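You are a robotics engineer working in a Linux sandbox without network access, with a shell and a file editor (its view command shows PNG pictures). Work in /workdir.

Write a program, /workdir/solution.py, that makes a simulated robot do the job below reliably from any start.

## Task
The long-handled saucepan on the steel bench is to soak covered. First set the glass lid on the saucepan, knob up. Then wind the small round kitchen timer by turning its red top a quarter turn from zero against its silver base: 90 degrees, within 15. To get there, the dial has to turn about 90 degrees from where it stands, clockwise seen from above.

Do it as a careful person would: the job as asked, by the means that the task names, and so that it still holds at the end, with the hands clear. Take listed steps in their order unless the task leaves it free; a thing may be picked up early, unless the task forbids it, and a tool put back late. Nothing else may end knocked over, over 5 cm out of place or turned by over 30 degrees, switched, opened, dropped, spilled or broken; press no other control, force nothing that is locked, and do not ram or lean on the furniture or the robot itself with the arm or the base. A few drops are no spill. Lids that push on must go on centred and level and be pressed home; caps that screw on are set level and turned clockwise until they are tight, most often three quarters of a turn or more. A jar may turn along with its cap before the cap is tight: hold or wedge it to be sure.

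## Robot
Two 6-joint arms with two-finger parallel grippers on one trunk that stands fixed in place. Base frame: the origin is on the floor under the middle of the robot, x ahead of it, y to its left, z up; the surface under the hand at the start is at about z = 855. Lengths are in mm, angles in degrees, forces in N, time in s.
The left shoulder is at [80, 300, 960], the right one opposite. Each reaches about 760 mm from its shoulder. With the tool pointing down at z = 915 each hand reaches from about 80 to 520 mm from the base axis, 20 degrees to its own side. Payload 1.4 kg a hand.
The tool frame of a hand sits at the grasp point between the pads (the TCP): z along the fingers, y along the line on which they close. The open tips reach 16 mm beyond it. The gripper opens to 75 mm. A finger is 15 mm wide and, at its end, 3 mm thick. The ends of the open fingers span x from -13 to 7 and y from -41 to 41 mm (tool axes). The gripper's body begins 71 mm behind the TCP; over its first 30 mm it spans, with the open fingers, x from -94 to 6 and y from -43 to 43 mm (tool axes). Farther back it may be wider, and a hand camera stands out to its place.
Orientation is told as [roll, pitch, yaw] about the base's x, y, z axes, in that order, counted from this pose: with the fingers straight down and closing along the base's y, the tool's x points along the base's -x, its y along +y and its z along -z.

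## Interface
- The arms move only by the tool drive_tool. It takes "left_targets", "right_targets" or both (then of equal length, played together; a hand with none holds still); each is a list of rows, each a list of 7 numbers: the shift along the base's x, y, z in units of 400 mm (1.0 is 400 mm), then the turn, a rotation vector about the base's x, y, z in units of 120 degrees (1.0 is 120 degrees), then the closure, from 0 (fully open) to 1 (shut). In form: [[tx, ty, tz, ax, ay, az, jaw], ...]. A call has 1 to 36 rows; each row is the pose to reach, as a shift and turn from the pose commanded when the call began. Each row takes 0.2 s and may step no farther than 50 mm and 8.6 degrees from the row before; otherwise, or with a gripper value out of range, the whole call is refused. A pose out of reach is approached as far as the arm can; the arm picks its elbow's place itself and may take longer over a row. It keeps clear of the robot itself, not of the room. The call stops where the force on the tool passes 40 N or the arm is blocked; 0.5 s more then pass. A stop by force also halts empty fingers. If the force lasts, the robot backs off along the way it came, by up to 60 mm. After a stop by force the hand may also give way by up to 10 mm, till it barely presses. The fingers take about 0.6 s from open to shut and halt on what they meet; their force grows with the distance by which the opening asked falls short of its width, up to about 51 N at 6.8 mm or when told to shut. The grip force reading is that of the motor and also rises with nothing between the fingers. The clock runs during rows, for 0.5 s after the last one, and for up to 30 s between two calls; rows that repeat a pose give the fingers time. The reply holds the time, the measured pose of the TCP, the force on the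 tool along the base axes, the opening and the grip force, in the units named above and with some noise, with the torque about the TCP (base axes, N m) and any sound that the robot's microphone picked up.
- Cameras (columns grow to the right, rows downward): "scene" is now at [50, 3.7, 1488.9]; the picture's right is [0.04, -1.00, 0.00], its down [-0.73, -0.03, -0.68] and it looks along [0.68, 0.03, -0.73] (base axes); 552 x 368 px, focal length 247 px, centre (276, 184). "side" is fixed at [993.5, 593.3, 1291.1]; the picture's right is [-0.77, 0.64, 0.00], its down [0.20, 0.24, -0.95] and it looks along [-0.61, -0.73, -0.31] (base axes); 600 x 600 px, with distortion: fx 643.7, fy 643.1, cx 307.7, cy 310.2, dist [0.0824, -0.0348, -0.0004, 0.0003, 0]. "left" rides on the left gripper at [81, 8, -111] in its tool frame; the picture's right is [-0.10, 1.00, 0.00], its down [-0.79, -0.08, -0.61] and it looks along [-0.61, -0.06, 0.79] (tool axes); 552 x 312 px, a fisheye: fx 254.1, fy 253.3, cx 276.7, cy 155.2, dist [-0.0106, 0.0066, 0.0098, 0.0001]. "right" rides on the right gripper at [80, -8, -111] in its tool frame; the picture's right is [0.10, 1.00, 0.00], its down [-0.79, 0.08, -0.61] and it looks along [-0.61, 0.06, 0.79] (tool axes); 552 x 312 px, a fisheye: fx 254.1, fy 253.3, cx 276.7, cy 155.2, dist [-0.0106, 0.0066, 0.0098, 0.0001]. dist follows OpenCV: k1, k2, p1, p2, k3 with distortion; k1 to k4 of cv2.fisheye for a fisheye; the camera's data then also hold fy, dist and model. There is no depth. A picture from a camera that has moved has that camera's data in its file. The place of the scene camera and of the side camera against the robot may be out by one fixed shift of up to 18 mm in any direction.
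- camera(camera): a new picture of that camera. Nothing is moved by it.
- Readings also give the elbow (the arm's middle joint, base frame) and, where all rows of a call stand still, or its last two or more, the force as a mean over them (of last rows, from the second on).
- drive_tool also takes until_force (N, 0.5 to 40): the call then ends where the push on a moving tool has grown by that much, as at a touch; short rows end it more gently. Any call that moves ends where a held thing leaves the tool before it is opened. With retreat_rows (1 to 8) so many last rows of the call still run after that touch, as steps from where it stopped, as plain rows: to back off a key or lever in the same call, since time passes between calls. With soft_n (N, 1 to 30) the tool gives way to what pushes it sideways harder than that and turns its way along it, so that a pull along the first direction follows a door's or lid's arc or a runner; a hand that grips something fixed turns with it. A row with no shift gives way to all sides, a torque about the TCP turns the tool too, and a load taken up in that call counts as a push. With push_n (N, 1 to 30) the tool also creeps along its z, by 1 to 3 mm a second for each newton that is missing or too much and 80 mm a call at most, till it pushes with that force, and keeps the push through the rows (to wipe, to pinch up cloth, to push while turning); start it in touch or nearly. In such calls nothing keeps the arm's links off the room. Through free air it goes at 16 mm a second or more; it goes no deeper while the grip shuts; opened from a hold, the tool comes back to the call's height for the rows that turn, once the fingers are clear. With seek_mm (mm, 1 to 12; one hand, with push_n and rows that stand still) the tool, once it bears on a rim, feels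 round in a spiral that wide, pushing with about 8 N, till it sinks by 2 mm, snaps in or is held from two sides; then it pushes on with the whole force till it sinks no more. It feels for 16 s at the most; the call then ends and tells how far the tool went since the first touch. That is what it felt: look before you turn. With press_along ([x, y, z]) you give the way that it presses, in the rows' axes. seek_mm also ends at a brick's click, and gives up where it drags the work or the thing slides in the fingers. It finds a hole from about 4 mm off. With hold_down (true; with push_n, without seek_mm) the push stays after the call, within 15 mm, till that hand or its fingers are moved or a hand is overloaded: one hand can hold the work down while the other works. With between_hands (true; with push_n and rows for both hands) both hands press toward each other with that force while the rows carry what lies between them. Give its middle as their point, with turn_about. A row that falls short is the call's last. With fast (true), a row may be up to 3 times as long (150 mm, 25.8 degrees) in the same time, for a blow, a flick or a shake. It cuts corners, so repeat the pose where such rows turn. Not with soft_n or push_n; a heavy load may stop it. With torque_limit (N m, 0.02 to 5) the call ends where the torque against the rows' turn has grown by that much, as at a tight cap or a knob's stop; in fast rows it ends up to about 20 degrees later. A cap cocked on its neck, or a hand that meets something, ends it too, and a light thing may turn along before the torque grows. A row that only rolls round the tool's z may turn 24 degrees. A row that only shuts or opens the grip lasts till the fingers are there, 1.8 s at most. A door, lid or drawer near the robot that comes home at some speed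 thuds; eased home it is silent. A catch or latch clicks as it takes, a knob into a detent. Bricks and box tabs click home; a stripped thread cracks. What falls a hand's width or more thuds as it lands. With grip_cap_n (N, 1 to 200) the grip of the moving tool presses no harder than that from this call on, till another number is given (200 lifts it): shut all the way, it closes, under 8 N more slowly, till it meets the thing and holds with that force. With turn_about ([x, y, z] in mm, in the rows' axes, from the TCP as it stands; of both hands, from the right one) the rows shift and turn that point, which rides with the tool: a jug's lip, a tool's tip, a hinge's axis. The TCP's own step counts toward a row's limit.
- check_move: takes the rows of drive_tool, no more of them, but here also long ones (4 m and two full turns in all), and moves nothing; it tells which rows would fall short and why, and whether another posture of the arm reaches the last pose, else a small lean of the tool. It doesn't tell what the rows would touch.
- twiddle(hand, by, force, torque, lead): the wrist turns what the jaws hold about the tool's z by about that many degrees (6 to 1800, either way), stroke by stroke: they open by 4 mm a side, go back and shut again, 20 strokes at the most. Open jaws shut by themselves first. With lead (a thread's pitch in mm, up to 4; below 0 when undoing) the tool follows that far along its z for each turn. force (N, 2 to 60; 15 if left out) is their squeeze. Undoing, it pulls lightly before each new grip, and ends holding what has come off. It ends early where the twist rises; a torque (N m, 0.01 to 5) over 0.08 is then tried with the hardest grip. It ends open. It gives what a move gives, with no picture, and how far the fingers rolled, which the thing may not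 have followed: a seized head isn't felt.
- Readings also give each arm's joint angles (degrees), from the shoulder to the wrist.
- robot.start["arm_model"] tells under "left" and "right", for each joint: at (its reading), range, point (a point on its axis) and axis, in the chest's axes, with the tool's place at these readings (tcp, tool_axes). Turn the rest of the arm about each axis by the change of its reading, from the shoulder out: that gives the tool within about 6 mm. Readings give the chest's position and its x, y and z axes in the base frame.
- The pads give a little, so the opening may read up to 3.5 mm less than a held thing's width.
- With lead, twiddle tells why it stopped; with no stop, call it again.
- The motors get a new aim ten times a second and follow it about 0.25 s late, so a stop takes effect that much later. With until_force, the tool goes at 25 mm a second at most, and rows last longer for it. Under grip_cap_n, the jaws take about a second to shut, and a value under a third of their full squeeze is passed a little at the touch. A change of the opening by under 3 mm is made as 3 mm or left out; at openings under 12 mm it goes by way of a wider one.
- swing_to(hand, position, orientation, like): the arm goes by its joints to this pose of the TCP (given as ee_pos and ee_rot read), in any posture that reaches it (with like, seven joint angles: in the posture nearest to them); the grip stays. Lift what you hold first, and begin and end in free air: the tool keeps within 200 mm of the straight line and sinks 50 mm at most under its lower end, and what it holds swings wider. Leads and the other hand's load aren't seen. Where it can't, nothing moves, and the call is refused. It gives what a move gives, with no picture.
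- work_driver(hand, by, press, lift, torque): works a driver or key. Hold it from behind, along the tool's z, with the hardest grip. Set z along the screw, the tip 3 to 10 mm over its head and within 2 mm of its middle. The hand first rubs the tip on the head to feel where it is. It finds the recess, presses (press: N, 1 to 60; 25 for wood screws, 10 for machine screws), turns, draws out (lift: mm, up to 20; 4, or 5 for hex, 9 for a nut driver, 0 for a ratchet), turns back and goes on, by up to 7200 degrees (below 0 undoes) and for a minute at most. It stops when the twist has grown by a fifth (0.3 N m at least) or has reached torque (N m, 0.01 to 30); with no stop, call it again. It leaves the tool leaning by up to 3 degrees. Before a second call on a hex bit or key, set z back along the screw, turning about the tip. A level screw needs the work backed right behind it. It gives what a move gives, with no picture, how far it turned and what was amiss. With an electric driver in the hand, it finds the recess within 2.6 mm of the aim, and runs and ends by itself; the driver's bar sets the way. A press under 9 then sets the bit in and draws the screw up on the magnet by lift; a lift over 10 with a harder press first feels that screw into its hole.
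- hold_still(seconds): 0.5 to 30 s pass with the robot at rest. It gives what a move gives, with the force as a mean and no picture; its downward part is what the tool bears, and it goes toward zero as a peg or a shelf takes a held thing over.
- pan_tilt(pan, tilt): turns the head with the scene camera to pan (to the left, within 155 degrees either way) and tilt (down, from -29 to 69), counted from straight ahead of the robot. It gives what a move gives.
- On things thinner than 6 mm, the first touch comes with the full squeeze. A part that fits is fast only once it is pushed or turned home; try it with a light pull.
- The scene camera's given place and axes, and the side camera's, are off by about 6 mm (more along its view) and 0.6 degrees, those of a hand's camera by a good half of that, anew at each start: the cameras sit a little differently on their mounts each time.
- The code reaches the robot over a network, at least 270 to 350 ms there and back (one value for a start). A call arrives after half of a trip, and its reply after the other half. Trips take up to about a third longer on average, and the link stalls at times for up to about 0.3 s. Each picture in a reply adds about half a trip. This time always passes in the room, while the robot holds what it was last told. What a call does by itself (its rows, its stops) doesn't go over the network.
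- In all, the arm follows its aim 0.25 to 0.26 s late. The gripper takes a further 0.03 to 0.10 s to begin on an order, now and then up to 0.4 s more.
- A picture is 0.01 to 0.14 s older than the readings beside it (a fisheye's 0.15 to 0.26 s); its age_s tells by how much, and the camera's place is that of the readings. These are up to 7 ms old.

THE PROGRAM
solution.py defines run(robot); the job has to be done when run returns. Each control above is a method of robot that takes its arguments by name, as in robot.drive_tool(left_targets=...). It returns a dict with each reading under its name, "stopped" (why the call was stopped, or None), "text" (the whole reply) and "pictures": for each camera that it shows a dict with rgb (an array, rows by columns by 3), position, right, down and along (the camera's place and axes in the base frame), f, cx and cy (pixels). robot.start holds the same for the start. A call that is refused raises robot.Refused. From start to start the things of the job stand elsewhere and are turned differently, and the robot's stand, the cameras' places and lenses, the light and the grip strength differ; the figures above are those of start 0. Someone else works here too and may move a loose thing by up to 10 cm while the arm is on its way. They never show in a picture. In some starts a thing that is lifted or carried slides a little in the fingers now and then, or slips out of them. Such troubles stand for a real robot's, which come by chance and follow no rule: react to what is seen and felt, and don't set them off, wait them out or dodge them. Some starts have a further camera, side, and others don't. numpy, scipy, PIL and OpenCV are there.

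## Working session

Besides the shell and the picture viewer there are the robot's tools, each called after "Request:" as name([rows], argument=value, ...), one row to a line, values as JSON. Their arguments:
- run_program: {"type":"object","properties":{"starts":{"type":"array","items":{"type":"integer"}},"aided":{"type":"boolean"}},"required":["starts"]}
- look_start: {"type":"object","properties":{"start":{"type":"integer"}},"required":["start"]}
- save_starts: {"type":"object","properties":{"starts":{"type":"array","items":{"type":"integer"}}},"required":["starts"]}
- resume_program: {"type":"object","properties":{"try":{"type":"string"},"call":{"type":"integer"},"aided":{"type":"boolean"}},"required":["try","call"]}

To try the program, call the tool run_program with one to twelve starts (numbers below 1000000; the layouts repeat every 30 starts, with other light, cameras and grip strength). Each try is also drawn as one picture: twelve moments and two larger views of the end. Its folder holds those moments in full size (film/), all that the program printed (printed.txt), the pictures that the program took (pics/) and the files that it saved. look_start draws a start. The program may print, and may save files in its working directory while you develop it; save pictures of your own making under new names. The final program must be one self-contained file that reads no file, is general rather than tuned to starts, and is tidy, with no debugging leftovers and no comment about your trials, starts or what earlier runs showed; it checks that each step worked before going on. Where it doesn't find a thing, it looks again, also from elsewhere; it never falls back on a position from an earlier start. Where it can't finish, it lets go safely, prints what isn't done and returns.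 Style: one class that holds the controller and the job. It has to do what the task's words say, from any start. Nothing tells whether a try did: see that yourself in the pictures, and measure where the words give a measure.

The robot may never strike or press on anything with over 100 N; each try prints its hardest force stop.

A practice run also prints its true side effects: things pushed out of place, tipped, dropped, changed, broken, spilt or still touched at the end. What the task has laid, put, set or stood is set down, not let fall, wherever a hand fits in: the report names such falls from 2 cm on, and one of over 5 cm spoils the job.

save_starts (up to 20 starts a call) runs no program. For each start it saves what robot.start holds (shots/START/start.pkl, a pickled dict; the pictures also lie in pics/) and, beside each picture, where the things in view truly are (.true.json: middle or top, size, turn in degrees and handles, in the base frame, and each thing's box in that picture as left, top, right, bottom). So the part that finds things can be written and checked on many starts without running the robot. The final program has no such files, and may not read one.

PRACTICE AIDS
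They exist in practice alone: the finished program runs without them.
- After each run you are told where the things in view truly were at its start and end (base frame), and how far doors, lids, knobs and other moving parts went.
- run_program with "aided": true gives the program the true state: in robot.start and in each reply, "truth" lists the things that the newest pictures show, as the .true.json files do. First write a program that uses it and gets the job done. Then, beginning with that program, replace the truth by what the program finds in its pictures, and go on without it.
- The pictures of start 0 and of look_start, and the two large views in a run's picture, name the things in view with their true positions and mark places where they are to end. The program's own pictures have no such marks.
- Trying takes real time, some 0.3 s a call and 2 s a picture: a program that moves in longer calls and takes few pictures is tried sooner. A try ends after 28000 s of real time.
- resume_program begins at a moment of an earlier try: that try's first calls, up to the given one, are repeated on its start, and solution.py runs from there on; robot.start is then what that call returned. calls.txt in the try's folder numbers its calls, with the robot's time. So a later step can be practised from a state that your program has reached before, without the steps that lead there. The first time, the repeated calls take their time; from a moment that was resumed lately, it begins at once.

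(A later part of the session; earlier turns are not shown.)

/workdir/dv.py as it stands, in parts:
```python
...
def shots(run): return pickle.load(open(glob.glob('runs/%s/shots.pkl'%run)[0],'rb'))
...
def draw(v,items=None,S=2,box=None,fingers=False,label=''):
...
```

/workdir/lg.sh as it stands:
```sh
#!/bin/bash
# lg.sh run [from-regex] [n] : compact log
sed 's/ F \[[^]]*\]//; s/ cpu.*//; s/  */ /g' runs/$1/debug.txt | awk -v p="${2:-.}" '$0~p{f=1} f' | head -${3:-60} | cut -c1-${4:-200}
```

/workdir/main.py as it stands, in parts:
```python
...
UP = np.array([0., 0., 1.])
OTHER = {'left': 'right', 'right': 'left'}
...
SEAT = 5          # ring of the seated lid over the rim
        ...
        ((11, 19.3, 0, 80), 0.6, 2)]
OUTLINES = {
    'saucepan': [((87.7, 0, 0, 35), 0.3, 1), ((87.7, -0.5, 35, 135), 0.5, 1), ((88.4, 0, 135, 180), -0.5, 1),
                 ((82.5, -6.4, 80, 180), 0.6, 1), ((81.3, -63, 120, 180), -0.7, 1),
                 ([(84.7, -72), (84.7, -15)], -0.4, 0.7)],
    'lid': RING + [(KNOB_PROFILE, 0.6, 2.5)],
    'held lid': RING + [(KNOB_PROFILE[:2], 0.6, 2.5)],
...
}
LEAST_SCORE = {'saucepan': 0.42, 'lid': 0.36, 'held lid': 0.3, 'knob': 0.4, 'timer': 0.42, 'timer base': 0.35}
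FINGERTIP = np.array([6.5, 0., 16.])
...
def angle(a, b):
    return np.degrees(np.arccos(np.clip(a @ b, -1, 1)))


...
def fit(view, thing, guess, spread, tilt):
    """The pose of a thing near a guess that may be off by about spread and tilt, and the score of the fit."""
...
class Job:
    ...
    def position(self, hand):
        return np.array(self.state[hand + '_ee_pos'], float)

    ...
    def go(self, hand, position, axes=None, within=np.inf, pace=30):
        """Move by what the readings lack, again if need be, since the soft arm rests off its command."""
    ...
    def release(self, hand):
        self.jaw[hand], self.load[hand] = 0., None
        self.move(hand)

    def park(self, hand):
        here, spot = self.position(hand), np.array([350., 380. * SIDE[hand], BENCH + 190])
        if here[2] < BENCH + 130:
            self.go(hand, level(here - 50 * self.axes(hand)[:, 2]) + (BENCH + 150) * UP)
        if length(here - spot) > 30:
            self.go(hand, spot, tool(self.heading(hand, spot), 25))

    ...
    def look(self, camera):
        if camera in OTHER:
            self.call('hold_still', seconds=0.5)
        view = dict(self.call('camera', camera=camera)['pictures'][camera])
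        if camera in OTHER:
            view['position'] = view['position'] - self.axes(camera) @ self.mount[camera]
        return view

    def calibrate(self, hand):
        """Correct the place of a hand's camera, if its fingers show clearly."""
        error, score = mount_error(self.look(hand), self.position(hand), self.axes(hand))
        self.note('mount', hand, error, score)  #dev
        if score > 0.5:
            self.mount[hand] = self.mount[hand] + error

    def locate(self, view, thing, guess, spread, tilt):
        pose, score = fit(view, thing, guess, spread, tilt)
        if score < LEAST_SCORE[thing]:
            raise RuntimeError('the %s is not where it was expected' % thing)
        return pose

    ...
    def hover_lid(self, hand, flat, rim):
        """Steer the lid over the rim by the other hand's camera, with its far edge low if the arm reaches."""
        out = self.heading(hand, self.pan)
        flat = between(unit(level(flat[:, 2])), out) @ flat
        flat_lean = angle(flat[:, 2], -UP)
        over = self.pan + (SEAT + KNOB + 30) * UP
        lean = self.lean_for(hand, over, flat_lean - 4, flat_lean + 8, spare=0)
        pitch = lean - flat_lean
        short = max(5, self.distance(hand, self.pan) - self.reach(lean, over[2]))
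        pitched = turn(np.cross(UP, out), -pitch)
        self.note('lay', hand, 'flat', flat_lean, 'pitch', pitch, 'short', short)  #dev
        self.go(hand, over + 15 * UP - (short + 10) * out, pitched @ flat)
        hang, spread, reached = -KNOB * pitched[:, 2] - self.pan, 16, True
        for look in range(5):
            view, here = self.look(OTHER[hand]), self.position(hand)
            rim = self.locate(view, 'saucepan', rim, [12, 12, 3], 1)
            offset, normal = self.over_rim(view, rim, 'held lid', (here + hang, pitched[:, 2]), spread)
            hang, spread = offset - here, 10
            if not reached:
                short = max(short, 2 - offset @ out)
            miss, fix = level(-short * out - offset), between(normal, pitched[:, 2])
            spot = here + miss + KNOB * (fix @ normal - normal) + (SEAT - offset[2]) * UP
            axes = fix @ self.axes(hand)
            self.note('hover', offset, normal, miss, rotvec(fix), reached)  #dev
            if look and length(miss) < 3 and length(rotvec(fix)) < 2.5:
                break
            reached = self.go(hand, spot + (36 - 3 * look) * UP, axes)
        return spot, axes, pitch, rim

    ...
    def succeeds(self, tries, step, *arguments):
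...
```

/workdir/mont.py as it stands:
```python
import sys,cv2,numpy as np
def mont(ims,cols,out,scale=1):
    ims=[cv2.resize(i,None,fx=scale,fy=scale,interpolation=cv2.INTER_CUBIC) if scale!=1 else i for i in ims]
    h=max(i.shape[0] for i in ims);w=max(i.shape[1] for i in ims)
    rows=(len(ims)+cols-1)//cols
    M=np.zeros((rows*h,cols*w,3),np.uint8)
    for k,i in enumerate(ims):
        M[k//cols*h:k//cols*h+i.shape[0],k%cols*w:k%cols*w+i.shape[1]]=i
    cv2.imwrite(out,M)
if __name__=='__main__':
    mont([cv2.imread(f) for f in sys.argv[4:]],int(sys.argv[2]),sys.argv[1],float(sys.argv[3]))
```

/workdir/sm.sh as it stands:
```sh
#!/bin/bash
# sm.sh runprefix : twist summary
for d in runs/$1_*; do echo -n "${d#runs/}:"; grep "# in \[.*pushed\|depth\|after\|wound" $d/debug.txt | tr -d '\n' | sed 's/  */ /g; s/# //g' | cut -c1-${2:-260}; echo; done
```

```bash
cd /workdir; for r in 32 48; do echo == $r; grep -B7 -A3 "SETBACK the \(saucepan\|knob\) is not" runs/025_start$r/debug.txt | sed 's/ F \[[^]]*\]//; s/ cpu.*//; s/  */ /g' | cut -c1-220; done; grep LAID runs/025_*/debug.txt; ./sm.sh 025 230
```

```text
== 32
 # hover [-10.8 -18.7 53. ] [-0. 0. 1.] [ 6.4 16.3 0. ] [ 0.3 3.7 -0.1] True
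42 69.0 right [ 9. 16.1 -12.1] [ 0.3 3.7 -0.1] 1.0 -> [ 627.8 -1. 1031. ] [3.3, -54.1, 24.1] 39.6 | lid [624.0, -4.0, 1004.0] 6 pan [630. 0.] tim [480.0, 186.0, 872.0] 0 0.0 
 # fit left 10 saucepan score 0.65 [629.8 -5.5 953.9] off [0.1 0.1 0.1] tip 0.0
 # fit left 10 held lid score 0.57 [621.7 -8.6 993. ] off [-5.3 -0.8 1.8] tip 2.1
 # hover [-8.3 -4.8 38.9] [0.1 0. 1. ] [3.9 2.4 0. ] [-0.3 -2. 0.1] True
45 72.8 right [ 2.5 2.6 -0.8] [-0.3 -2. 0.1] 1.0 -> [ 629.7 4.6 1011.5] [2.3, -53.6, 25.4] 39.6 | lid [626.0, 2.0, 984.0] 7 pan [630. 0.] tim [480.0, 186.0, 872.0] 0 0.0 
 # fit left 11 saucepan score 0.42 [631.1 -6. 952.5] off [ 1.3 -0.5 -1.3] tip 0.5
 # SETBACK the saucepan is not where it was expected
48 78.4 right [-144.9 -312.1 0. ] [ 0.3 -7.4 -28.4] 1.0 -> [ 484.5 -304.9 1027.2] [-1.2, -62.0, -0.2] 39.6 | lid [482.0, -305.0, 1003.0] 2 pan [630. 0.] tim [480.0, 186.0, 872.0] 0 0.0 
49 80.2 right [ 0.3 -2.6 -102. ] [0.6 1.2 0.2] 1.0 -> [ 479.7 -304.9 932.6] [-0.2, -61.7, -0.6] 39.6 | lid [478.0, -305.0, 909.0] 2 pan [630. 0.] tim [480.0, 186.0, 872.0] 0 0.0 
50 81.7 right [ 2.6 -1.3 -5. ] [0. 0. 0.] 1.0 -> [ 482.2 -305.7 928.1] [-0.1, -61.7, -0.7] 39.6 | lid [481.0, -305.0, 904.0] 2 pan [630. 0.] tim [480.0, 186.0, 872.0] 0 0.0 
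== 48
 # fit scene 2 saucepan score 0.74 [619.7 49.9 955.5] off [79.7 49.9 7.5] tip 0.2
 # fit scene 2 lid score 0.70 [ 554.3 -169.3 877.1] off [ 14.3 -169.3 11.1] tip 0.1
11 18.4 left [ 122.4 -266.5 37.3] [ -1.5 -15.5 -39.2] 0.0 -> [ 470.2 114.8 1088. ] [-0.4, -40.5, -23.1] 75.0 | lid [570.0, -170.0, 884.0] 0 pan [630. 50.] tim [525.0, 274.0, 872.0] 0 0.0 
12 21.0 right [111.9 186.8 -75.2] [ 0.2 -17.2 30.3] 0.0 -> [ 463.4 -195.8 975.6] [0.5, -42.7, 14.2] 75.0 | lid [570.0, -170.0, 884.0] 0 pan [630. 50.] tim [525.0, 274.0, 872.0] 0 0.0 
 # fit right 3 lid score 0.80 [ 567.7 -173.7 858.5] off [ 13.4 -4.4 -18.6] tip 1.5
15 26.0 right [ 61.8 11.3 -57.9] [ 4.2 -17.8 -0.6] 0.0 -> [ 525.2 -181.8 920.4] [0.1, -61.1, 14.4] 75.0 | lid [506.0, -131.0, 884.0] 0 pan [630. 50.] tim [525.0, 274.0, 872.0] 0 0.0 
 # fit right 4 knob score 0.32 [ 582.6 -162.1 845.1] off [ 14.9 11.6 -13.4] tip 1.9
 # SETBACK the knob is not where it was expected
18 29.9 right [-42.3 -11. 84.7] [0. 0. 0.] 0.0 -> [ 480.3 -193.5 991.3] [0.1, -59.9, 14.5] 75.0 | lid [506.0, -131.0, 884.0] 0 pan [630. 50.] tim [525.0, 274.0, 872.0] 0 0.0 
19 32.6 right [-130.3 -186.5 53.7] [ 0.2 35.3 -29.1] 0.0 -> [ 351.4 -379.9 1051.2] [-0.3, -25.9, -15.4] 75.0 | lid [506.0, -131.0, 884.0] 0 pan [630. 50.] tim [525.0, 274.0, 872.0] 0 0.0 
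20 35.6 left [-120.4 266.2 -43.1] [ 1.4 15.7 38.6] 0.0 -> [ 357. 381.7 1043.2] [0.2, -25.3, 14.8] 75.0 | lid [506.0, -131.0, 884.0] 0 pan [630. 50.] tim [525.0, 274.0, 872.0] 0 0.0 
runs/025_start30/debug.txt:   # LAID [9.8 4.  5.2] 0.7
runs/025_start32/debug.txt:   # LAID [13.   7.6  4.4] 0.1
runs/025_start34/debug.txt:   # LAID [1.5 0.  3.8] 0.3
runs/025_start35/debug.txt:   # LAID [-3.2 -2.1  7. ] 2.9
runs/025_start35/debug.txt:   # LAID [12.7 -3.4  3.6] 1.2
runs/025_start37/debug.txt:   # LAID [11.9  7.5  4. ] 0.5
runs/025_start39/debug.txt:   # LAID [1.5 0.2 3.8] 0.6
runs/025_start40/debug.txt:   # LAID [ 0.9 -0.9  3.6] 0.5
runs/025_start43/debug.txt:   # LAID [11.3  5.3  5.4] 0.8
runs/025_start46/debug.txt:   # LAID [10.8  7.1  5. ] 1.0
runs/025_start48/debug.txt:   # LAID [1.7 1.4 4.1] 0.8
025_start30: depth 15.2 in [8.5 1.4 0.5] pushed [0.4 0. 1.6] wound 93.0 after 93.0 0.9605236 [9.8, 17.9, 0.0, 75.8, 72.8, 58.0, -64.6]

025_start32: depth 20.8 in [ 9.7 0.7 -0.4] pushed [ 0.3 -0.1 1.2] wound 92.6 after 92.6 0.8828313 [14.1, 22.2, 0.0, 66.9, 80.6, 67.8, -62.2]

025_start34: depth 16.1 in [ 5.3 -0.2 0.7] pushed [0.5 0.6 1.4] wound 92.4 after 92.4 0.93317187 [13.7, 25.3, 0.0, 62.4, 82.7, 67.3, -62.7]

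025_start35: depth 13.6 in [7.3 0.9 3. ] pushed [0.5 0.1 0.9] wound 92.2 after 92.2 0.9305045 [13.8, 23.3, 0.0, 66.3, 80.4, 68.0, -60.9]

025_start37: depth 14.3 in [ 7.6 -0.8 0.6] pushed [0.6 0. 1.3] wound 92.8 after 92.8 0.96012187 [14.2, 22.8, 0.0, 66.7, 80.9, 67.9, -61.5]

025_start39: depth 16.8 in [8.7 0.5 0.3] pushed [ 0.7 -0.1 1.6] wound 92.7 after 92.7 0.9002937 [13.7, 21.6, 0.0, 68.3, 79.5, 67.2, -61.6]

025_start40: depth 15.6 in [7.3 1.1 0.9] pushed [ 0.8 -0.2 0.6] wound 92.4 after 92.4 0.9697541 [15.0, 21.0, 0.0, 69.7, 77.7, 68.3, -61.7]

025_start43: depth 15.8 in [ 7.6 -0.3 1.8] pushed [0.5 0.1 0.1] wound 92.5 after 92.5 0.93205005 [14.4, 21.5, 0.0, 69.0, 77.7, 68.1, -61.1]

025_start46: depth 16.2 in [9.6 1.3 0.9] pushed [ 0. -0.4 1. ] wound 91.9 after 91.9 0.9191665 [16.3, 9.9, 0.0, 83.7, 74.4, 68.9, -59.3]

025_start48: depth 17.1 in [7.6 1.3 1. ] pushed [0.5 0.3 0.7] wound 92.6 after 92.6 0.974179 [13.5, 22.8, 0.0, 66.5, 79.9, 67.2, -62.5]
```

```bash
cd /workdir; for r in 34 40 46 39; do echo == $r; grep -B2 "SETBACK the .* slipped" runs/025_start$r/debug.txt | sed 's/ F \[[^]]*\]//; s/ cpu.*//; s/  */ /g' | cut -c1-220; done
```

```text
== 34
39 64.5 right [ 0. 0. 109.6] [0. 0. 0.] 1.0 -> [ 501. -212.9 1066.5] [-0.4, -65.2, 10.8] 0.0 | lid [491.0, -214.0, 884.0] 0 pan [630. 50.] tim [429.0, 177.0, 872.0] 0 0.0 stopped in row 5 (right hand): the held thing lef
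 # SOUND heard thud
 # SETBACK the knob slipped out of the right hand
--
63 102.7 right [0. 0. 5.] [0. 0. 0.] 1.0 -> [ 482.3 -218. 924.3] [0.5, -59.7, 10.8] 40.0 | lid [485.0, -216.0, 905.0] 2 pan [630. 50.] tim [429.0, 177.0, 872.0] 0 0.0 
64 104.5 right [ 0. 0. 123.7] [0. 0. 0.] 1.0 -> [ 498.3 -215.5 1025.8] [0.3, -64.9, 10.9] 0.0 | lid [485.0, -217.0, 884.0] 0 pan [630. 50.] tim [429.0, 177.0, 872.0] 0 0.0 stopped in row 4 (right hand): the held thing le
 # SETBACK the knob slipped out of the right hand
== 40
29 41.9 right [ 3.2 1.2 12. ] [ 0.4 -1.1 0. ] 1.0 -> [ 569. -118.9 929. ] [-0.2, -59.7, 19.7] 40.1 | lid [567.0, -120.0, 901.0] 1 pan [630. 100.] tim [416.0, 213.0, 872.0] 0 0.0 
30 43.9 right [-88.1 3.1 5. ] [0. 0. 0.] 1.0 -> [ 496.1 -112.5 969. ] [-0.5, -65.4, 20.4] 0.0 | lid [514.0, -121.0, 884.0] 0 pan [630. 100.] tim [416.0, 213.0, 872.0] 0 0.0 stopped in row 4 (right hand): the held thing l
 # SETBACK the knob slipped out of the right hand
--
 # fit left 11 saucepan score 0.80 [631.4 86.4 967.3] off [ -7.4 -17.6 19.3] tip 3.6
54 81.8 right [ 5.6 2.2 35. ] [ 1.1 -2.8 0. ] 1.0 -> [ 511. -120.1 936.7] [-0.1, -62.9, 21.9] 0.0 | lid [505.0, -122.0, 884.0] 0 pan [630. 100.] tim [416.0, 213.0, 872.0] 0 0.0 stopped in row 4 (right hand): the held thi
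 # SETBACK the knob slipped out of the right hand
--
 # fit left 16 saucepan score 0.80 [631.2 86.4 967.5] off [ -7.7 -17.6 19.7] tip 3.6
78 119.2 right [ 5.6 2.2 35. ] [ 1.1 -2.8 0. ] 1.0 -> [ 506.9 -123.2 945.5] [-0.3, -63.6, 21.8] 0.0 | lid [498.0, -126.0, 884.0] 0 pan [630. 100.] tim [416.0, 213.0, 872.0] 0 0.0 stopped in row 4 (right hand): the held t
 # SETBACK the knob slipped out of the right hand
== 46
28 42.2 right [ 3.4 0.8 12. ] [ 0.3 -1. 0. ] 1.0 -> [ 511.7 -170.7 922.9] [0.1, -58.3, 15.9] 40.0 | lid [512.0, -174.0, 893.0] 2 pan [580. 50.] tim [427.0, 165.0, 872.0] 0 0.0 
29 44.2 right [-79.5 2.8 5. ] [0. 0. 0.] 1.0 -> [ 447.2 -166.5 955.5] [-0.8, -62.8, 16.5] 0.0 | lid [480.0, -178.0, 884.0] 0 pan [580. 50.] tim [427.0, 165.0, 872.0] 0 0.0 stopped in row 4 (right hand): the held thing le
 # SETBACK the knob slipped out of the right hand
== 39
66 104.6 left [ 0. 0. 40.] [0. 0. 0.] 1.0 -> [444.1 73.5 931.2] [1.7, -23.4, 12.7] 60.8 | lid [631.0, 100.0, 970.0] 0 pan [630. 100.] tim [445.0, 72.0, 895.0] 2 0.1 
67 107.7 left [-16.1 47.6 19.8] [-1.1 -2. 5.7] 1.0 -> [430.6 117.1 957.9] [-0.9, -25.5, 19.3] 2.8 | lid [631.0, 100.0, 970.0] 0 pan [630. 100.] tim [421.0, 128.0, 872.0] 0 0.1 stopped in row 4 (left hand): the held thing
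 # SETBACK the dial slipped out of the left hand
```

```bash
cd /workdir; grep -h "held thing left" runs/0{13,14,15,16,17,18,25}_*/debug.txt | sed 's/ F \[[^]]*\]//; s/stopped in//; s/: the held.*//; s/  */ /g' | cut -c1-210; python dv.py 025_start32 9 10 11
```

```text
25 36.5 right [-64.2 0. 5. ] [0. 0. 0.] 1.0 -> [ 466.3 -166.5 961.6] [-0.1, -64.5, 16.7] 0.0 | lid [449.0, -178.0, 884.0] 0 pan [580. 50.] tim [456.0, 228.0, 872.0] 0 0.0 row 4 (right hand)
19 27.6 right [ 5.8 1.5 35. ] [ 0.7 -2.9 -0. ] 1.0 -> [ 572.1 -169.6 923.4] [0.1, -61.6, 14.3] 0.0 | lid [565.0, -172.0, 884.0] 0 pan [630. 50.] tim [381.0, 161.0, 872.0] 0 0.0 row 4 (right hand)
40 58.0 right [ 0. 0. -6.] [0. 0. 0.] 1.0 -> [ 673.8 34.9 1011.7] [-0.6, -74.6, 29.2] 0.0 | lid [670.0, 40.0, 974.0] 8 pan [680. 50.] tim [491.0, 87.0, 872.0] 0 0.0 row 3 (right hand)
63 93.7 left [-26.5 72.3 47.6] [-84.6 32.7 23.6] 1.0 -> [453.3 23.9 992.7] [-29.2, -27.4, -15.9] 21.8 | lid [630.0, 51.0, 970.0] 0 pan [630. 50.] tim [472.0, -8.0, 872.0] 0 0.1 row 5 (left hand)
29 45.5 right [-82. 2.9 5. ] [0. 0. 0.] 1.0 -> [ 542.8 -111.8 975.6] [-0.3, -64.2, 18.4] 2.8 | lid [534.0, -115.0, 884.0] 0 pan [680. 100.] tim [542.0, 325.0, 872.0] 0 0.0 row 4 (right hand)
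 # SETBACK row 4 (right hand)
136 208.9 left [-25. -1.5 70. ] [0. 0. 0.] 1.0 -> [520.6 327.1 985. ] [0.0, -25.1, 4.3] 36.5 | lid [689.0, 97.0, 971.0] 0 pan [688.4 98. ] tim [506.0, 331.0, 872.0] 0 0.0 row 4 (left hand)
 # SETBACK row 4 (left hand)
155 237.3 left [-24.9 -2. 70. ] [0. 0. 0.] 1.0 -> [484. 334.7 976. ] [0.0, -24.0, 6.1] 32.2 | lid [689.0, 97.0, 971.0] 0 pan [688.4 98. ] tim [472.0, 346.0, 872.0] 0 0.1 row 4 (left hand)
 # SETBACK row 4 (left hand)
176 268.6 left [-24.8 -3. 70. ] [0. 0. 0.] 1.0 -> [447.8 347.7 983.7] [0.0, -24.7, 8.3] 0.0 | lid [689.0, 97.0, 971.0] 0 pan [688.4 98. ] tim [457.0, 319.0, 872.0] 0 0.2 row 4 (left hand)
 # SETBACK row 4 (left hand)
197 297.8 left [-25. -1.4 70. ] [0. 0. 0.] 1.0 -> [433.4 320.2 975.3] [0.1, -23.7, 4.3] 48.5 | lid [689.0, 97.0, 971.0] 0 pan [688.4 98. ] tim [425.0, 328.0, 872.0] 0 0.1 row 4 (left hand)
 # SETBACK row 4 (left hand)
26 220.9 left [ 0. 0. 70.] [0. 0. 0.] 1.0 -> [541.2 328.2 989.3] [0.1, -25.9, 4.1] 20.2 | lid [689.0, 97.0, 971.0] 0 pan [688.4 98. ] tim [536.0, 333.0, 872.0] 0 0.0 row 4 (left hand)
48 250.1 left [ 0. 0. 70.] [0. 0. 0.] 1.0 -> [537.8 335.9 992.6] [0.0, -26.6, 3.3] 37.0 | lid [689.0, 97.0, 971.0] 0 pan [688.4 98. ] tim [535.0, 335.0, 872.0] 0 0.0 row 4 (left hand)
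103 327.4 left [ 0. 0. 70.] [0. 0. 0.] 1.0 -> [537.9 336.2 980.5] [0.2, -24.5, 4.2] 0.0 | lid [689.0, 97.0, 971.0] 0 pan [688.4 98. ] tim [532.0, 325.0, 872.0] 0 0.1 row 4 (left hand)
241 520.3 left [ 0. 0. 70.] [0. 0. 0.] 1.0 -> [534.4 327.5 984.5] [0.0, -25.1, 3.0] 33.4 | lid [689.0, 97.0, 971.0] 0 pan [688.4 98. ] tim [547.0, 296.0, 872.0] 0 0.0 row 4 (left hand)
67 110.5 left [-16.3 45.8 6.6] [-1.1 -1.3 -5.2] 1.0 -> [446.4 79.2 957.2] [-1.1, -29.1, 0.3] 15.5 | lid [632.0, 50.0, 971.0] 0 pan [630. 50.] tim [428.0, 52.0, 872.0] 0 0.2 row 4 (left hand)
73 115.1 left [-47.5 -69.7 18.1] [ -0.6 -1. -17.1] 1.0 -> [405.6 157.9 960.4] [-0.4, -24.7, 17.7] 26.4 | lid [590.0, 55.0, 970.0] 0 pan [588.4 55. ] tim [399.0, 176.0, 872.0] 0 0.0 row 6 (left hand)
71 114.5 left [ 0. 0. 40.] [0. 0. 0.] 1.0 -> [485.5 -2.7 951.1] [0.0, -32.0, 10.4] 28.0 | lid [632.0, 52.0, 970.0] 0 pan [631. 51.] tim [477.0, -8.0, 872.0] 0 0.0 row 4 (left hand)
86 139.0 left [ 14.9 -64.2 15.3] [ -0.6 -1.1 -12.6] 1.0 -> [358.3 133.8 960.2] [-0.6, -25.1, 13.0] 24.6 | lid [588.0, 55.0, 970.0] 0 pan [588. 54.] tim [360.0, 113.0, 872.0] 0 0.0 row 5 (left hand)
37 63.0 right [-40.8 2.9 5. ] [0. 0. 0.] 1.0 -> [ 433.6 -158.6 954.5] [0.5, -64.8, 18.1] 0.0 | lid [425.0, -159.0, 884.0] 0 pan [580. 50.] tim [381.0, 37.0, 872.0] 0 0.0 row 3 (right hand)
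71 121.2 right [-0. -0. -5.] [0. 0. 0.] 1.0 -> [ 438.5 -155. 928.8] [-1.1, -67.7, 22.7] 0.0 | lid [422.0, -181.0, 887.0] 2 pan [580. 50.] tim [381.0, 37.0, 872.0] 0 0.0 row 3 (right hand)
145 242.6 left [ 0.3 -0.4 65.5] [-89.9 6.1 -6. ] 1.0 -> [ 387.3 78. 1023.7] [-90.7, 0.1, 18.6] 4.8 | lid [592.0, 60.0, 971.0] 0 pan [591.4 58. ] tim [383.0, 81.0, 886.0] 90 0.0 row 14 (left hand)
39 64.5 right [ 0. 0. 109.6] [0. 0. 0.] 1.0 -> [ 501. -212.9 1066.5] [-0.4, -65.2, 10.8] 0.0 | lid [491.0, -214.0, 884.0] 0 pan [630. 50.] tim [429.0, 177.0, 872.0] 0 0.0 row 5 (right hand)
64 104.5 right [ 0. 0. 123.7] [0. 0. 0.] 1.0 -> [ 498.3 -215.5 1025.8] [0.3, -64.9, 10.9] 0.0 | lid [485.0, -217.0, 884.0] 0 pan [630. 50.] tim [429.0, 177.0, 872.0] 0 0.0 row 4 (right hand)
67 107.7 left [-16.1 47.6 19.8] [-1.1 -2. 5.7] 1.0 -> [430.6 117.1 957.9] [-0.9, -25.5, 19.3] 2.8 | lid [631.0, 100.0, 970.0] 0 pan [630. 100.] tim [421.0, 128.0, 872.0] 0 0.1 row 4 (left hand)
30 43.9 right [-88.1 3.1 5. ] [0. 0. 0.] 1.0 -> [ 496.1 -112.5 969. ] [-0.5, -65.4, 20.4] 0.0 | lid [514.0, -121.0, 884.0] 0 pan [630. 100.] tim [416.0, 213.0, 872.0] 0 0.0 row 4 (right hand)
54 81.8 right [ 5.6 2.2 35. ] [ 1.1 -2.8 0. ] 1.0 -> [ 511. -120.1 936.7] [-0.1, -62.9, 21.9] 0.0 | lid [505.0, -122.0, 884.0] 0 pan [630. 100.] tim [416.0, 213.0, 872.0] 0 0.0 row 4 (right hand)
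78 119.2 right [ 5.6 2.2 35. ] [ 1.1 -2.8 0. ] 1.0 -> [ 506.9 -123.2 945.5] [-0.3, -63.6, 21.8] 0.0 | lid [498.0, -126.0, 884.0] 0 pan [630. 100.] tim [416.0, 213.0, 872.0] 0 0.0 row 4 (right hand)
29 44.2 right [-79.5 2.8 5. ] [0. 0. 0.] 1.0 -> [ 447.2 -166.5 955.5] [-0.8, -62.8, 16.5] 0.0 | lid [480.0, -178.0, 884.0] 0 pan [580. 50.] tim [427.0, 165.0, 872.0] 0 0.0 row 4 (right hand)
```

View /workdir/v/a.png

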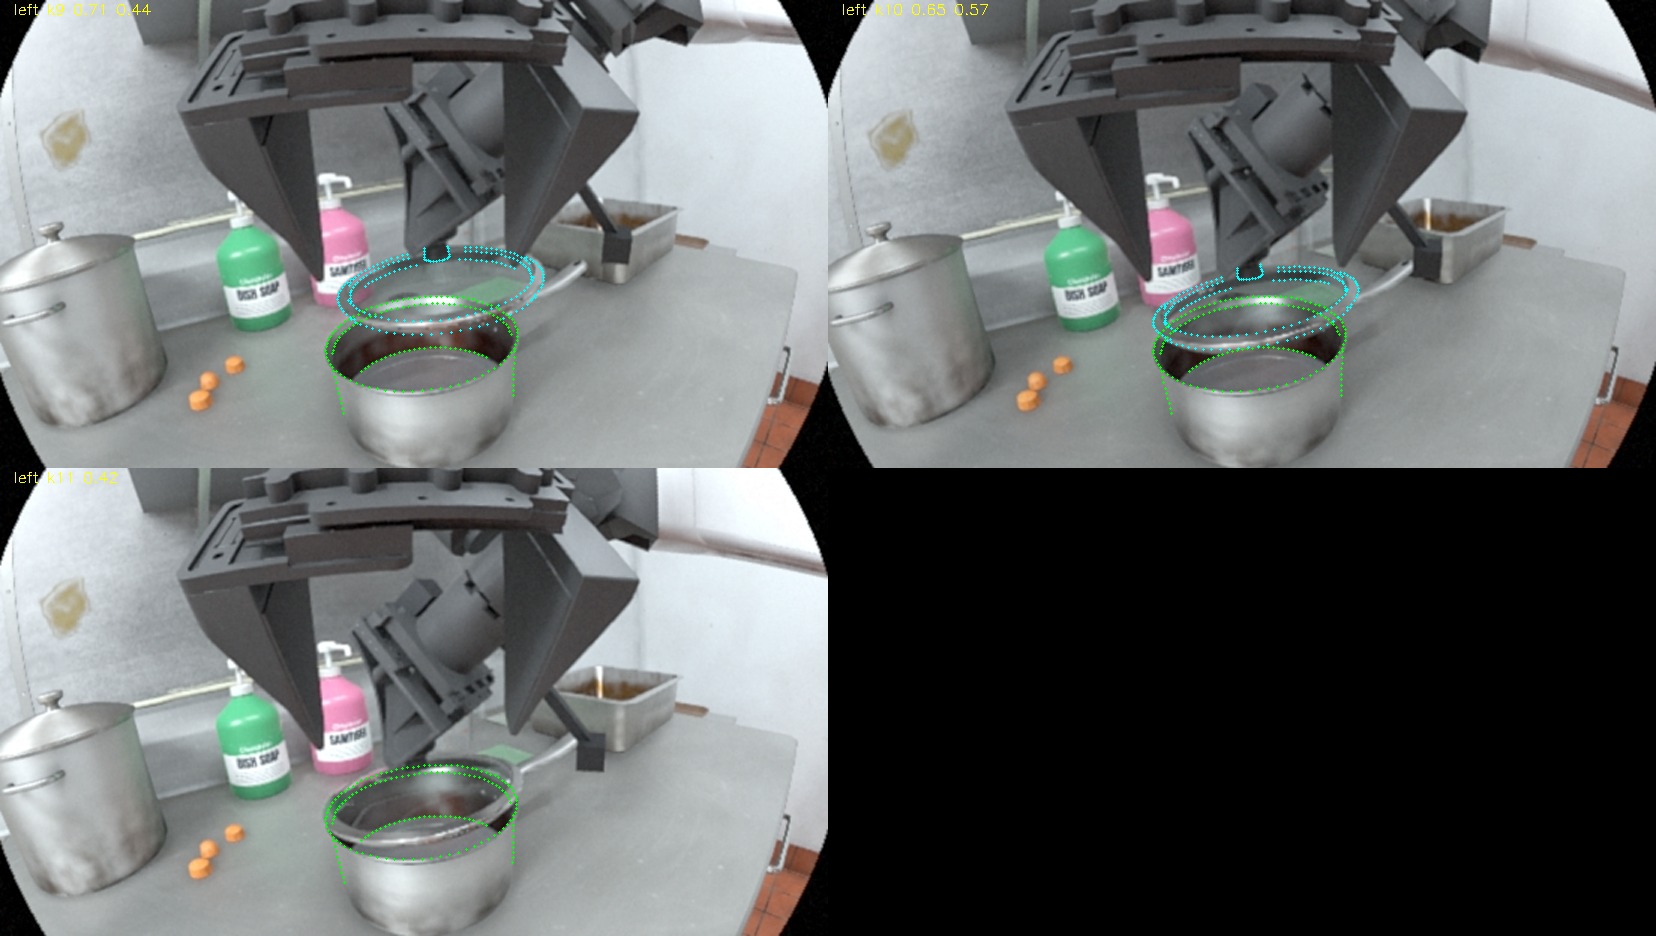

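```bash
cd /workdir; python - <<'E'
s=open('main.py').read()
s=s.replace("""OUTLINES = {
    'saucepan': [((87.7, 0, 0, 35), 0.3, 1), ((87.7, -0.5, 35, 135), 0.5, 1), ((88.4, 0, 135, 180), -0.5, 1),
                 ((82.5, -6.4, 80, 180), 0.6, 1), ((81.3, -63, 120, 180), -0.7, 1),
                 ([(84.7, -72), (84.7, -15)], -0.4, 0.7)],
""","""PAN = [((87.7, 0, 0, 35), 0.3, 1), ((87.7, -0.5, 35, 135), 0.5, 1), ((88.4, 0, 135, 180), -0.5, 1),
       ((82.5, -6.4, 80, 180), 0.6, 1), ((81.3, -63, 120, 180), -0.7, 1), ([(84.7, -72), (84.7, -15)], -0.4, 0.7)]
OUTLINES = {
    'saucepan': PAN,
    'half hidden saucepan': PAN,
""")
s=s.replace("""LEAST_SCORE = {'saucepan': 0.42, 'lid': 0.36, 'held lid': 0.3, 'knob': 0.4, 'timer': 0.42, 'timer base': 0.35}""",
"""LEAST_SCORE = {'saucepan': 0.42, 'half hidden saucepan': 0.32, 'lid': 0.36, 'held lid': 0.3, 'knob': 0.4,
               'timer': 0.42, 'timer base': 0.35}""")
s=s.replace("rim = self.locate(view, 'saucepan', rim, [12, 12, 3], 1)","rim = self.locate(view, 'half hidden saucepan', rim, [12, 12, 3], 1)")
open('main.py','w').write(s)
E
cat > x5.py <<'E'

class Drop(Dev):
    dropped = False
    def hover_lid(s, hand, flat, rim):
        if not s.dropped:
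            s.dropped = True
            f = np.random.default_rng(int(s.robot.start['pictures']['scene']['rgb'].sum())).uniform(0.15, 0.85)
            here = s.position(hand); s.go(hand, here + f * (s.pan + 91 * UP - here))
            s.release(hand); s.look('scene'); print('released at %.2f' % f, s.truth['saucepan lid'])
            raise RuntimeError('released for the test')
        return super().hover_lid(hand, flat, rim)

def run(robot):
    j = Drop(robot)
    try:
        for h in OTHER: j.calibrate(h)
        for h in OTHER: j.park(h)
        print(j.succeeds(4, j.cover_pan))
    except Exception: print(traceback.format_exc()[-900:])
    finally: pickle.dump(j.shots, open('shots.pkl', 'wb'))
E
cat main.py dev.py x5.py > solution.py
```

```text
(no output)
```

Request:
run_program(starts=[30,35,46,39,43,48], aided=true)

```text
start 30: the program ran to its end; ended at 129 s after 80 calls; force stops 0; side effects: none; picture: runs/026_start30/film.png
truly, at the start (base frame, mm): saucepan lid middle [570.0, -220.0, 884.0], turned -90.0 degrees; saucepan middle [630.0, -83.0, 904.0], turned -90.0 degrees; dial middle [561.0, 158.0, 903.0], turned to 0.0 degrees (shut 0.0, open 355.0); kitchen timer middle [561.0, 158.0, 872.0], turned -51.0 degrees; cutlery drawer middle [564.0, -475.0, 680.0], slid to 0.0 (shut 0.0, open 400.0); sponge middle [670.0, 530.0, 871.0]; utensil drawer middle [569.0, -5.0, 704.0], slid to 0.0 (shut 0.0, open 400.0); carrot end middle [785.0, 225.0, 863.0], turned -10.0 degrees; scouring pad middle [800.0, -240.0, 860.0], turned -90.0 degrees; carrot end middle [825.0, 210.0, 863.0], turned -90.0 degrees; steam pan middle [760.0, -560.0, 905.0], turned -90.0 degrees
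truly, at the end (base frame, mm): saucepan lid middle [639.0, 6.0, 970.0], turned -103.0 degrees; saucepan middle [637.0, -78.0, 904.0], turned -91.0 degrees; dial middle [561.0, 158.0, 903.0], turned to 0.0 degrees (shut 0.0, open 355.0); kitchen timer middle [561.0, 158.0, 872.0], turned -51.0 degrees; sponge middle [670.0, 530.0, 871.0]; cutlery drawer middle [564.0, -475.0, 680.0], slid to 0.0 (shut 0.0, open 400.0)
truly, parts that move: dial turns from 0 (shut) to 355 (open) degrees: 0 at the start, 0 to 0 on the way, 0 at the end; cutlery drawer slides from 0 (shut) to 400 (open) mm: 0 at the start, 0 to 0 on the way, 0 at the end; utensil drawer slides from 0 (shut) to 400 (open) mm: 0 at the start, 0 to 0 on the way, 0 at the end; towel drawer slides from 0 (shut) to 400 (open) mm: 0 at the start, 0 to 0 on the way, 0 at the end; sanitiser pump slides from 0 (shut) to 20 (open) mm: -0 at the start, -0 to -0 on the way, -0 at the end; dish soap pump slides from 0 (shut) to 20 (open) mm: -0 at the start, -0 to -0 on the way, -0 at the end
released at 0.64 {'name': 'saucepan lid', 'centre': [498.0, -144.0, 886.0], 'size': [180.0, 180.0, 58.0], 'yaw': -105.0, 'tilt': 1, 'foot_top_z': [854.0, 917.0], 'handles': [[498.0, -144.0, 909.0]]}
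Setback: released for the test
True

start 35: the program ran to its end; ended at 208 s after 128 calls; force stops 0; side effects: none; picture: runs/026_start35/film.png
truly, at the start (base frame, mm): saucepan lid middle [570.0, -170.0, 884.0], turned -90.0 degrees; saucepan middle [630.0, -33.0, 904.0], turned -90.0 degrees; dial middle [381.0, 161.0, 903.0], turned to 0.0 degrees (shut 0.0, open 355.0); kitchen timer middle [381.0, 161.0, 872.0], turned -138.0 degrees; cutlery drawer middle [564.0, -425.0, 680.0], slid to 0.0 (shut 0.0, open 400.0); utensil drawer middle [569.0, 45.0, 704.0], slid to 0.0 (shut 0.0, open 400.0); sponge middle [670.0, 580.0, 871.0]; carrot end middle [785.0, 275.0, 863.0], turned -10.0 degrees; steam pan middle [760.0, -510.0, 905.0], turned -90.0 degrees; scouring pad middle [800.0, -190.0, 860.0], turned -90.0 degrees; carrot end middle [825.0, 260.0, 863.0], turned -90.0 degrees
truly, at the end (base frame, mm): saucepan lid middle [630.0, 50.0, 970.0], turned -84.0 degrees; saucepan middle [631.0, -33.0, 904.0], turned -89.0 degrees; dial middle [381.0, 161.0, 903.0], turned to 0.0 degrees (shut 0.0, open 355.0); kitchen timer middle [381.0, 161.0, 872.0], turned -138.0 degrees; sponge middle [670.0, 580.0, 871.0]; cutlery drawer middle [564.0, -425.0, 680.0], slid to 0.0 (shut 0.0, open 400.0)
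truly, parts that move: dial turns from 0 (shut) to 355 (open) degrees: 0 at the start, 0 to 0 on the way, 0 at the end; cutlery drawer slides from 0 (shut) to 400 (open) mm: 0 at the start, 0 to 0 on the way, 0 at the end; utensil drawer slides from 0 (shut) to 400 (open) mm: 0 at the start, 0 to 0 on the way, 0 at the end; towel drawer slides from 0 (shut) to 400 (open) mm: 0 at the start, 0 to 0 on the way, 0 at the end; sanitiser pump slides from 0 (shut) to 20 (open) mm: -0 at the start, -0 to -0 on the way, -0 at the end; dish soap pump slides from 0 (shut) to 20 (open) mm: -0 at the start, -0 to -0 on the way, -0 at the end
Setback: the knob slipped out of the right hand
released at 0.56 {'name': 'saucepan lid', 'centre': [499.0, -88.0, 884.0], 'size': [180.0, 180.0, 58.0], 'yaw': -89.0, 'tilt': 0, 'foot_top_z': [855.0, 913.0], 'handles': [[499.0, -88.0, 907.0]]}
Setback: released for the test
Setback: the knob slipped out of the right hand
True

start 46: the program ran to its end; ended at 138 s after 81 calls; force stops 0; side effects: saucepan lid was let fall 3 cm into its place; picture: runs/026_start46/film.png
truly, at the start (base frame, mm): saucepan lid middle [520.0, -170.0, 884.0], turned -90.0 degrees; saucepan middle [580.0, -33.0, 904.0], turned -90.0 degrees; dial middle [427.0, 165.0, 903.0], turned to 0.0 degrees (shut 0.0, open 355.0); kitchen timer middle [427.0, 165.0, 872.0], turned 134.0 degrees; cutlery drawer middle [514.0, -425.0, 680.0], slid to 0.0 (shut 0.0, open 400.0); utensil drawer middle [519.0, 45.0, 704.0], slid to 0.0 (shut 0.0, open 400.0); carrot end middle [735.0, 275.0, 863.0], turned -10.0 degrees; sponge middle [620.0, 580.0, 871.0]; scouring pad middle [750.0, -190.0, 860.0], turned -90.0 degrees; steam pan middle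 [710.0, -510.0, 905.0], turned -90.0 degrees; carrot end middle [775.0, 260.0, 863.0], turned -90.0 degrees; carrot end middle [800.0, 220.0, 863.0], turned -50.0 degrees
truly, at the end (base frame, mm): saucepan lid middle [548.0, -2.0, 977.0], turned -89.0 degrees; saucepan middle [580.0, -33.0, 904.0], turned -90.0 degrees; dial middle [427.0, 165.0, 903.0], turned to 0.0 degrees (shut 0.0, open 355.0); kitchen timer middle [427.0, 165.0, 872.0], turned 134.0 degrees; sponge middle [620.0, 580.0, 871.0]; cutlery drawer middle [514.0, -425.0, 680.0], slid to 0.0 (shut 0.0, open 400.0); steam pan middle [710.0, -510.0, 905.0], turned -90.0 degrees; carrot end middle [735.0, 275.0, 863.0], turned -10.0 degrees
truly, parts that move: dial turns from 0 (shut) to 355 (open) degrees: 0 at the start, 0 to 0 on the way, 0 at the end; cutlery drawer slides from 0 (shut) to 400 (open) mm: 0 at the start, 0 to 0 on the way, 0 at the end; utensil drawer slides from 0 (shut) to 400 (open) mm: 0 at the start, 0 to 0 on the way, 0 at the end; towel drawer slides from 0 (shut) to 400 (open) mm: 0 at the start, 0 to 0 on the way, 0 at the end; sanitiser pump slides from 0 (shut) to 20 (open) mm: -0 at the start, -0 to -0 on the way, -0 at the end; dish soap pump slides from 0 (shut) to 20 (open) mm: -0 at the start, -0 to -0 on the way, -0 at the end
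Setback: the knob slipped out of the right hand
Setback: the lid has moved
released at 0.73 {'name': 'saucepan lid', 'centre': [548.0, -2.0, 977.0], 'size': [180.0, 180.0, 58.0], 'yaw': -89.0, 'tilt': 0, 'foot_top_z': [948.0, 1007.0], 'handles': [[548.0, -2.0, 1001.0]]}
Setback: released for the test
Setback: the saucepan and its lid were not both found
False

start 39: the program ran to its end; ended at 127 s after 79 calls; force stops 0; side effects: none; picture: runs/026_start39/film.png
truly, at the start (base frame, mm): saucepan lid middle [570.0, -120.0, 884.0], turned -90.0 degrees; saucepan middle [630.0, 17.0, 904.0], turned -90.0 degrees; dial middle [451.0, 68.0, 903.0], turned to 0.0 degrees (shut 0.0, open 355.0); kitchen timer middle [451.0, 68.0, 872.0], turned 43.0 degrees; cutlery drawer middle [564.0, -375.0, 680.0], slid to 0.0 (shut 0.0, open 400.0); utensil drawer middle [569.0, 95.0, 704.0], slid to 0.0 (shut 0.0, open 400.0); carrot end middle [785.0, 325.0, 863.0], turned -10.0 degrees; steam pan middle [760.0, -460.0, 905.0], turned -90.0 degrees; carrot end middle [825.0, 310.0, 863.0], turned -90.0 degrees; sponge middle [670.0, 630.0, 871.0]; scouring pad middle [800.0, -140.0, 860.0], turned -90.0 degrees
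truly, at the end (base frame, mm): saucepan lid middle [629.0, 99.0, 971.0], turned -83.0 degrees; saucepan middle [630.0, 17.0, 904.0], turned -90.0 degrees; dial middle [451.0, 68.0, 903.0], turned to 0.0 degrees (shut 0.0, open 355.0); kitchen timer middle [451.0, 68.0, 872.0], turned 43.0 degrees; cutlery drawer middle [564.0, -375.0, 680.0], slid to 0.0 (shut 0.0, open 400.0); sponge middle [670.0, 630.0, 871.0]
truly, parts that move: dial turns from 0 (shut) to 355 (open) degrees: 0 at the start, 0 to 0 on the way, 0 at the end; cutlery drawer slides from 0 (shut) to 400 (open) mm: 0 at the start, 0 to 0 on the way, 0 at the end; utensil drawer slides from 0 (shut) to 400 (open) mm: 0 at the start, 0 to 0 on the way, 0 at the end; towel drawer slides from 0 (shut) to 400 (open) mm: 0 at the start, 0 to 0 on the way, 0 at the end; sanitiser pump slides from 0 (shut) to 20 (open) mm: -0 at the start, -0 to -0 on the way, -0 at the end; dish soap pump slides from 0 (shut) to 20 (open) mm: -0 at the start, -0 to -0 on the way, -0 at the end
released at 0.17 {'name': 'saucepan lid', 'centre': [512.0, -65.0, 884.0], 'size': [180.0, 180.0, 58.0], 'yaw': -89.0, 'tilt': 0, 'foot_top_z': [855.0, 913.0], 'handles': [[512.0, -65.0, 907.0]]}
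Setback: released for the test
True

start 43: the program ran to its end; ended at 126 s after 78 calls; force stops 0; side effects: none; picture: runs/026_start43/film.png
truly, at the start (base frame, mm): saucepan lid middle [570.0, -220.0, 884.0], turned -90.0 degrees; saucepan middle [630.0, -83.0, 904.0], turned -90.0 degrees; dial middle [393.0, 147.0, 903.0], turned to 0.0 degrees (shut 0.0, open 355.0); kitchen timer middle [393.0, 147.0, 872.0], turned 24.0 degrees; cutlery drawer middle [564.0, -475.0, 680.0], slid to 0.0 (shut 0.0, open 400.0); sponge middle [670.0, 530.0, 871.0]; utensil drawer middle [569.0, -5.0, 704.0], slid to 0.0 (shut 0.0, open 400.0); carrot end middle [785.0, 225.0, 863.0], turned -10.0 degrees; scouring pad middle [800.0, -240.0, 860.0], turned -90.0 degrees; carrot end middle [825.0, 210.0, 863.0], turned -90.0 degrees; steam pan middle [760.0, -560.0, 905.0], turned -90.0 degrees
truly, at the end (base frame, mm): saucepan lid middle [642.0, 7.0, 971.0], turned -81.0 degrees; saucepan middle [641.0, -77.0, 904.0], turned -90.0 degrees; dial middle [393.0, 147.0, 903.0], turned to 0.0 degrees (shut 0.0, open 355.0); kitchen timer middle [393.0, 147.0, 872.0], turned 24.0 degrees; sponge middle [670.0, 530.0, 871.0]; cutlery drawer middle [564.0, -475.0, 680.0], slid to 0.0 (shut 0.0, open 400.0)
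truly, parts that move: dial turns from 0 (shut) to 355 (open) degrees: 0 at the start, 0 to 0 on the way, 0 at the end; cutlery drawer slides from 0 (shut) to 400 (open) mm: 0 at the start, 0 to 0 on the way, 0 at the end; utensil drawer slides from 0 (shut) to 400 (open) mm: 0 at the start, 0 to 0 on the way, 0 at the end; towel drawer slides from 0 (shut) to 400 (open) mm: 0 at the start, 0 to 0 on the way, 0 at the end; sanitiser pump slides from 0 (shut) to 20 (open) mm: -0 at the start, -0 to -0 on the way, -0 at the end; dish soap pump slides from 0 (shut) to 20 (open) mm: -0 at the start, -0 to -0 on the way, -0 at the end
released at 0.29 {'name': 'saucepan lid', 'centre': [507.0, -149.0, 884.0], 'size': [180.0, 180.0, 58.0], 'yaw': -90.0, 'tilt': 0, 'foot_top_z': [855.0, 913.0], 'handles': [[507.0, -149.0, 907.0]]}
Setback: released for the test
True

start 48: the program ran to its end; ended at 134 s after 86 calls; force stops 0; side effects: none; picture: runs/026_start48/film.png
truly, at the start (base frame, mm): saucepan lid middle [570.0, -170.0, 884.0], turned -90.0 degrees; saucepan middle [630.0, -33.0, 904.0], turned -90.0 degrees; dial middle [525.0, 274.0, 903.0], turned to 0.0 degrees (shut 0.0, open 355.0); kitchen timer middle [525.0, 274.0, 872.0], turned 44.0 degrees; cutlery drawer middle [564.0, -425.0, 680.0], slid to 0.0 (shut 0.0, open 400.0); utensil drawer middle [569.0, 45.0, 704.0], slid to 0.0 (shut 0.0, open 400.0); carrot end middle [785.0, 275.0, 863.0], turned -10.0 degrees; sponge middle [670.0, 580.0, 871.0]; steam pan middle [760.0, -510.0, 905.0], turned -90.0 degrees; scouring pad middle [800.0, -190.0, 860.0], turned -90.0 degrees; carrot end middle [825.0, 260.0, 863.0], turned -90.0 degrees
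truly, at the end (base frame, mm): saucepan lid middle [631.0, 50.0, 970.0], turned -80.0 degrees; saucepan middle [630.0, -33.0, 904.0], turned -90.0 degrees; dial middle [525.0, 274.0, 903.0], turned to 0.0 degrees (shut 0.0, open 355.0); kitchen timer middle [525.0, 274.0, 872.0], turned 44.0 degrees; sponge middle [670.0, 580.0, 871.0]; cutlery drawer middle [564.0, -425.0, 680.0], slid to 0.0 (shut 0.0, open 400.0)
truly, parts that move: dial turns from 0 (shut) to 355 (open) degrees: 0 at the start, 0 to 0 on the way, 0 at the end; cutlery drawer slides from 0 (shut) to 400 (open) mm: 0 at the start, 0 to 0 on the way, 0 at the end; utensil drawer slides from 0 (shut) to 400 (open) mm: 0 at the start, 0 to 0 on the way, 0 at the end; towel drawer slides from 0 (shut) to 400 (open) mm: 0 at the start, 0 to 0 on the way, 0 at the end; sanitiser pump slides from 0 (shut) to 20 (open) mm: -0 at the start, -0 to -0 on the way, -0 at the end; dish soap pump slides from 0 (shut) to 20 (open) mm: -0 at the start, -0 to -0 on the way, -0 at the end
released at 0.19 {'name': 'saucepan lid', 'centre': [495.0, -118.0, 884.0], 'size': [180.0, 180.0, 58.0], 'yaw': -90.0, 'tilt': 0, 'foot_top_z': [855.0, 913.0], 'handles': [[495.0, -118.0, 907.0]]}
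Setback: released for the test
True
```

```bash
cd /workdir; ./lg.sh 026_start46 "released for" 30 170 | grep "fit\|SETB" | head -18; cat > b1.py <<'E'
from dv import *
import time
S=shots('026_start46');L=[]
for v in S[-5:]:
    f=v['fits'][0];pan=f['pose'][0]
    t=time.time();lid,sc=fit(v,'lid',(pan+SEAT*UP,UP),[40,40,4],4)
    print(v['cam'],v['k'],pan,'%.2f'%f['score'],lid[0],angle(lid[1],UP),'%.2f'%sc,time.time()-t)
    L.append(draw(v,[('saucepan',f['pose']),('lid',lid)],S=3,box=(200,130)))
mont(L,3,'v/a.png')
E
python b1.py
```

```text
 # SETBACK released for the test
 # fit scene 15 saucepan score 0.65 [568.8 50.6 950.1] off [28.8 50.6 2.1] tip 0.0
 # fit scene 15 lid score 0.24 [637. -5.9 869.8] off [97. -5.9 3.8] tip 0.0
 # fit scene 15 lid score 0.34 [563.2 47.4 953.4] off [-5.6 -3.2 -1.7] tip 4.4
 # fit scene 16 saucepan score 0.70 [567.6 48.7 955.1] off [27.6 48.7 7.1] tip 0.1
 # fit scene 16 lid score 0.24 [627.8 53.6 868.4] off [87.8 53.6 2.4] tip 0.1
 # fit scene 16 lid score 0.33 [558.6 48.6 959.6] off [-9. -0.1 -0.5] tip 3.6
 # fit scene 17 saucepan score 0.70 [567.8 52.6 948.4] off [27.8 52.6 0.4] tip 0.1
 # fit scene 17 lid score 0.28 [633.5 50.1 866. ] off [93.5 50.1 -0. ] tip 0.1
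 # fit scene 17 lid score 0.37 [563.6 49.5 949.1] off [-4.3 -3.1 -4.3] tip 5.3
 # fit left 18 saucepan score 0.56 [580.5 53.8 952.6] off [40.5 53.8 4.6] tip 0.3
 # fit left 18 lid score 0.24 [571.7 60.9 874.8] off [31.7 60.9 8.8] tip 2.9
 # fit left 18 lid score 0.24 [576.3 60.5 954.1] off [-4.2 6.7 -3.5] tip 1.9
 # fit right 19 saucepan score 0.31 [615.2 34.7 943.8] off [75.2 34.7 -4.2] tip 9.0
 # SETBACK the saucepan and its lid were not both found
scene 15 [568.8  50.6 950.1] 0.65 [537.7  -2.1 960.6] 1.341050150520712 0.61 0.7029180526733398
scene 16 [567.6  48.7 955.1] 0.70 [538.   -4.2 964.3] 1.7261686286710731 0.62 0.5911555290222168
scene 17 [567.8  52.6 948.4] 0.70 [537.2   0.3 958.8] 1.2029858934263649 0.60 0.5892736911773682
left 18 [580.5  53.8 952.6] 0.56 [552.7  -2.3 961.4] 0.7010023131832454 0.55 0.7232189178466797
right 19 [615.2  34.7 943.8] 0.31 [558.6   7.  965. ] 3.5641955641825054 0.34 0.7350385189056396
```

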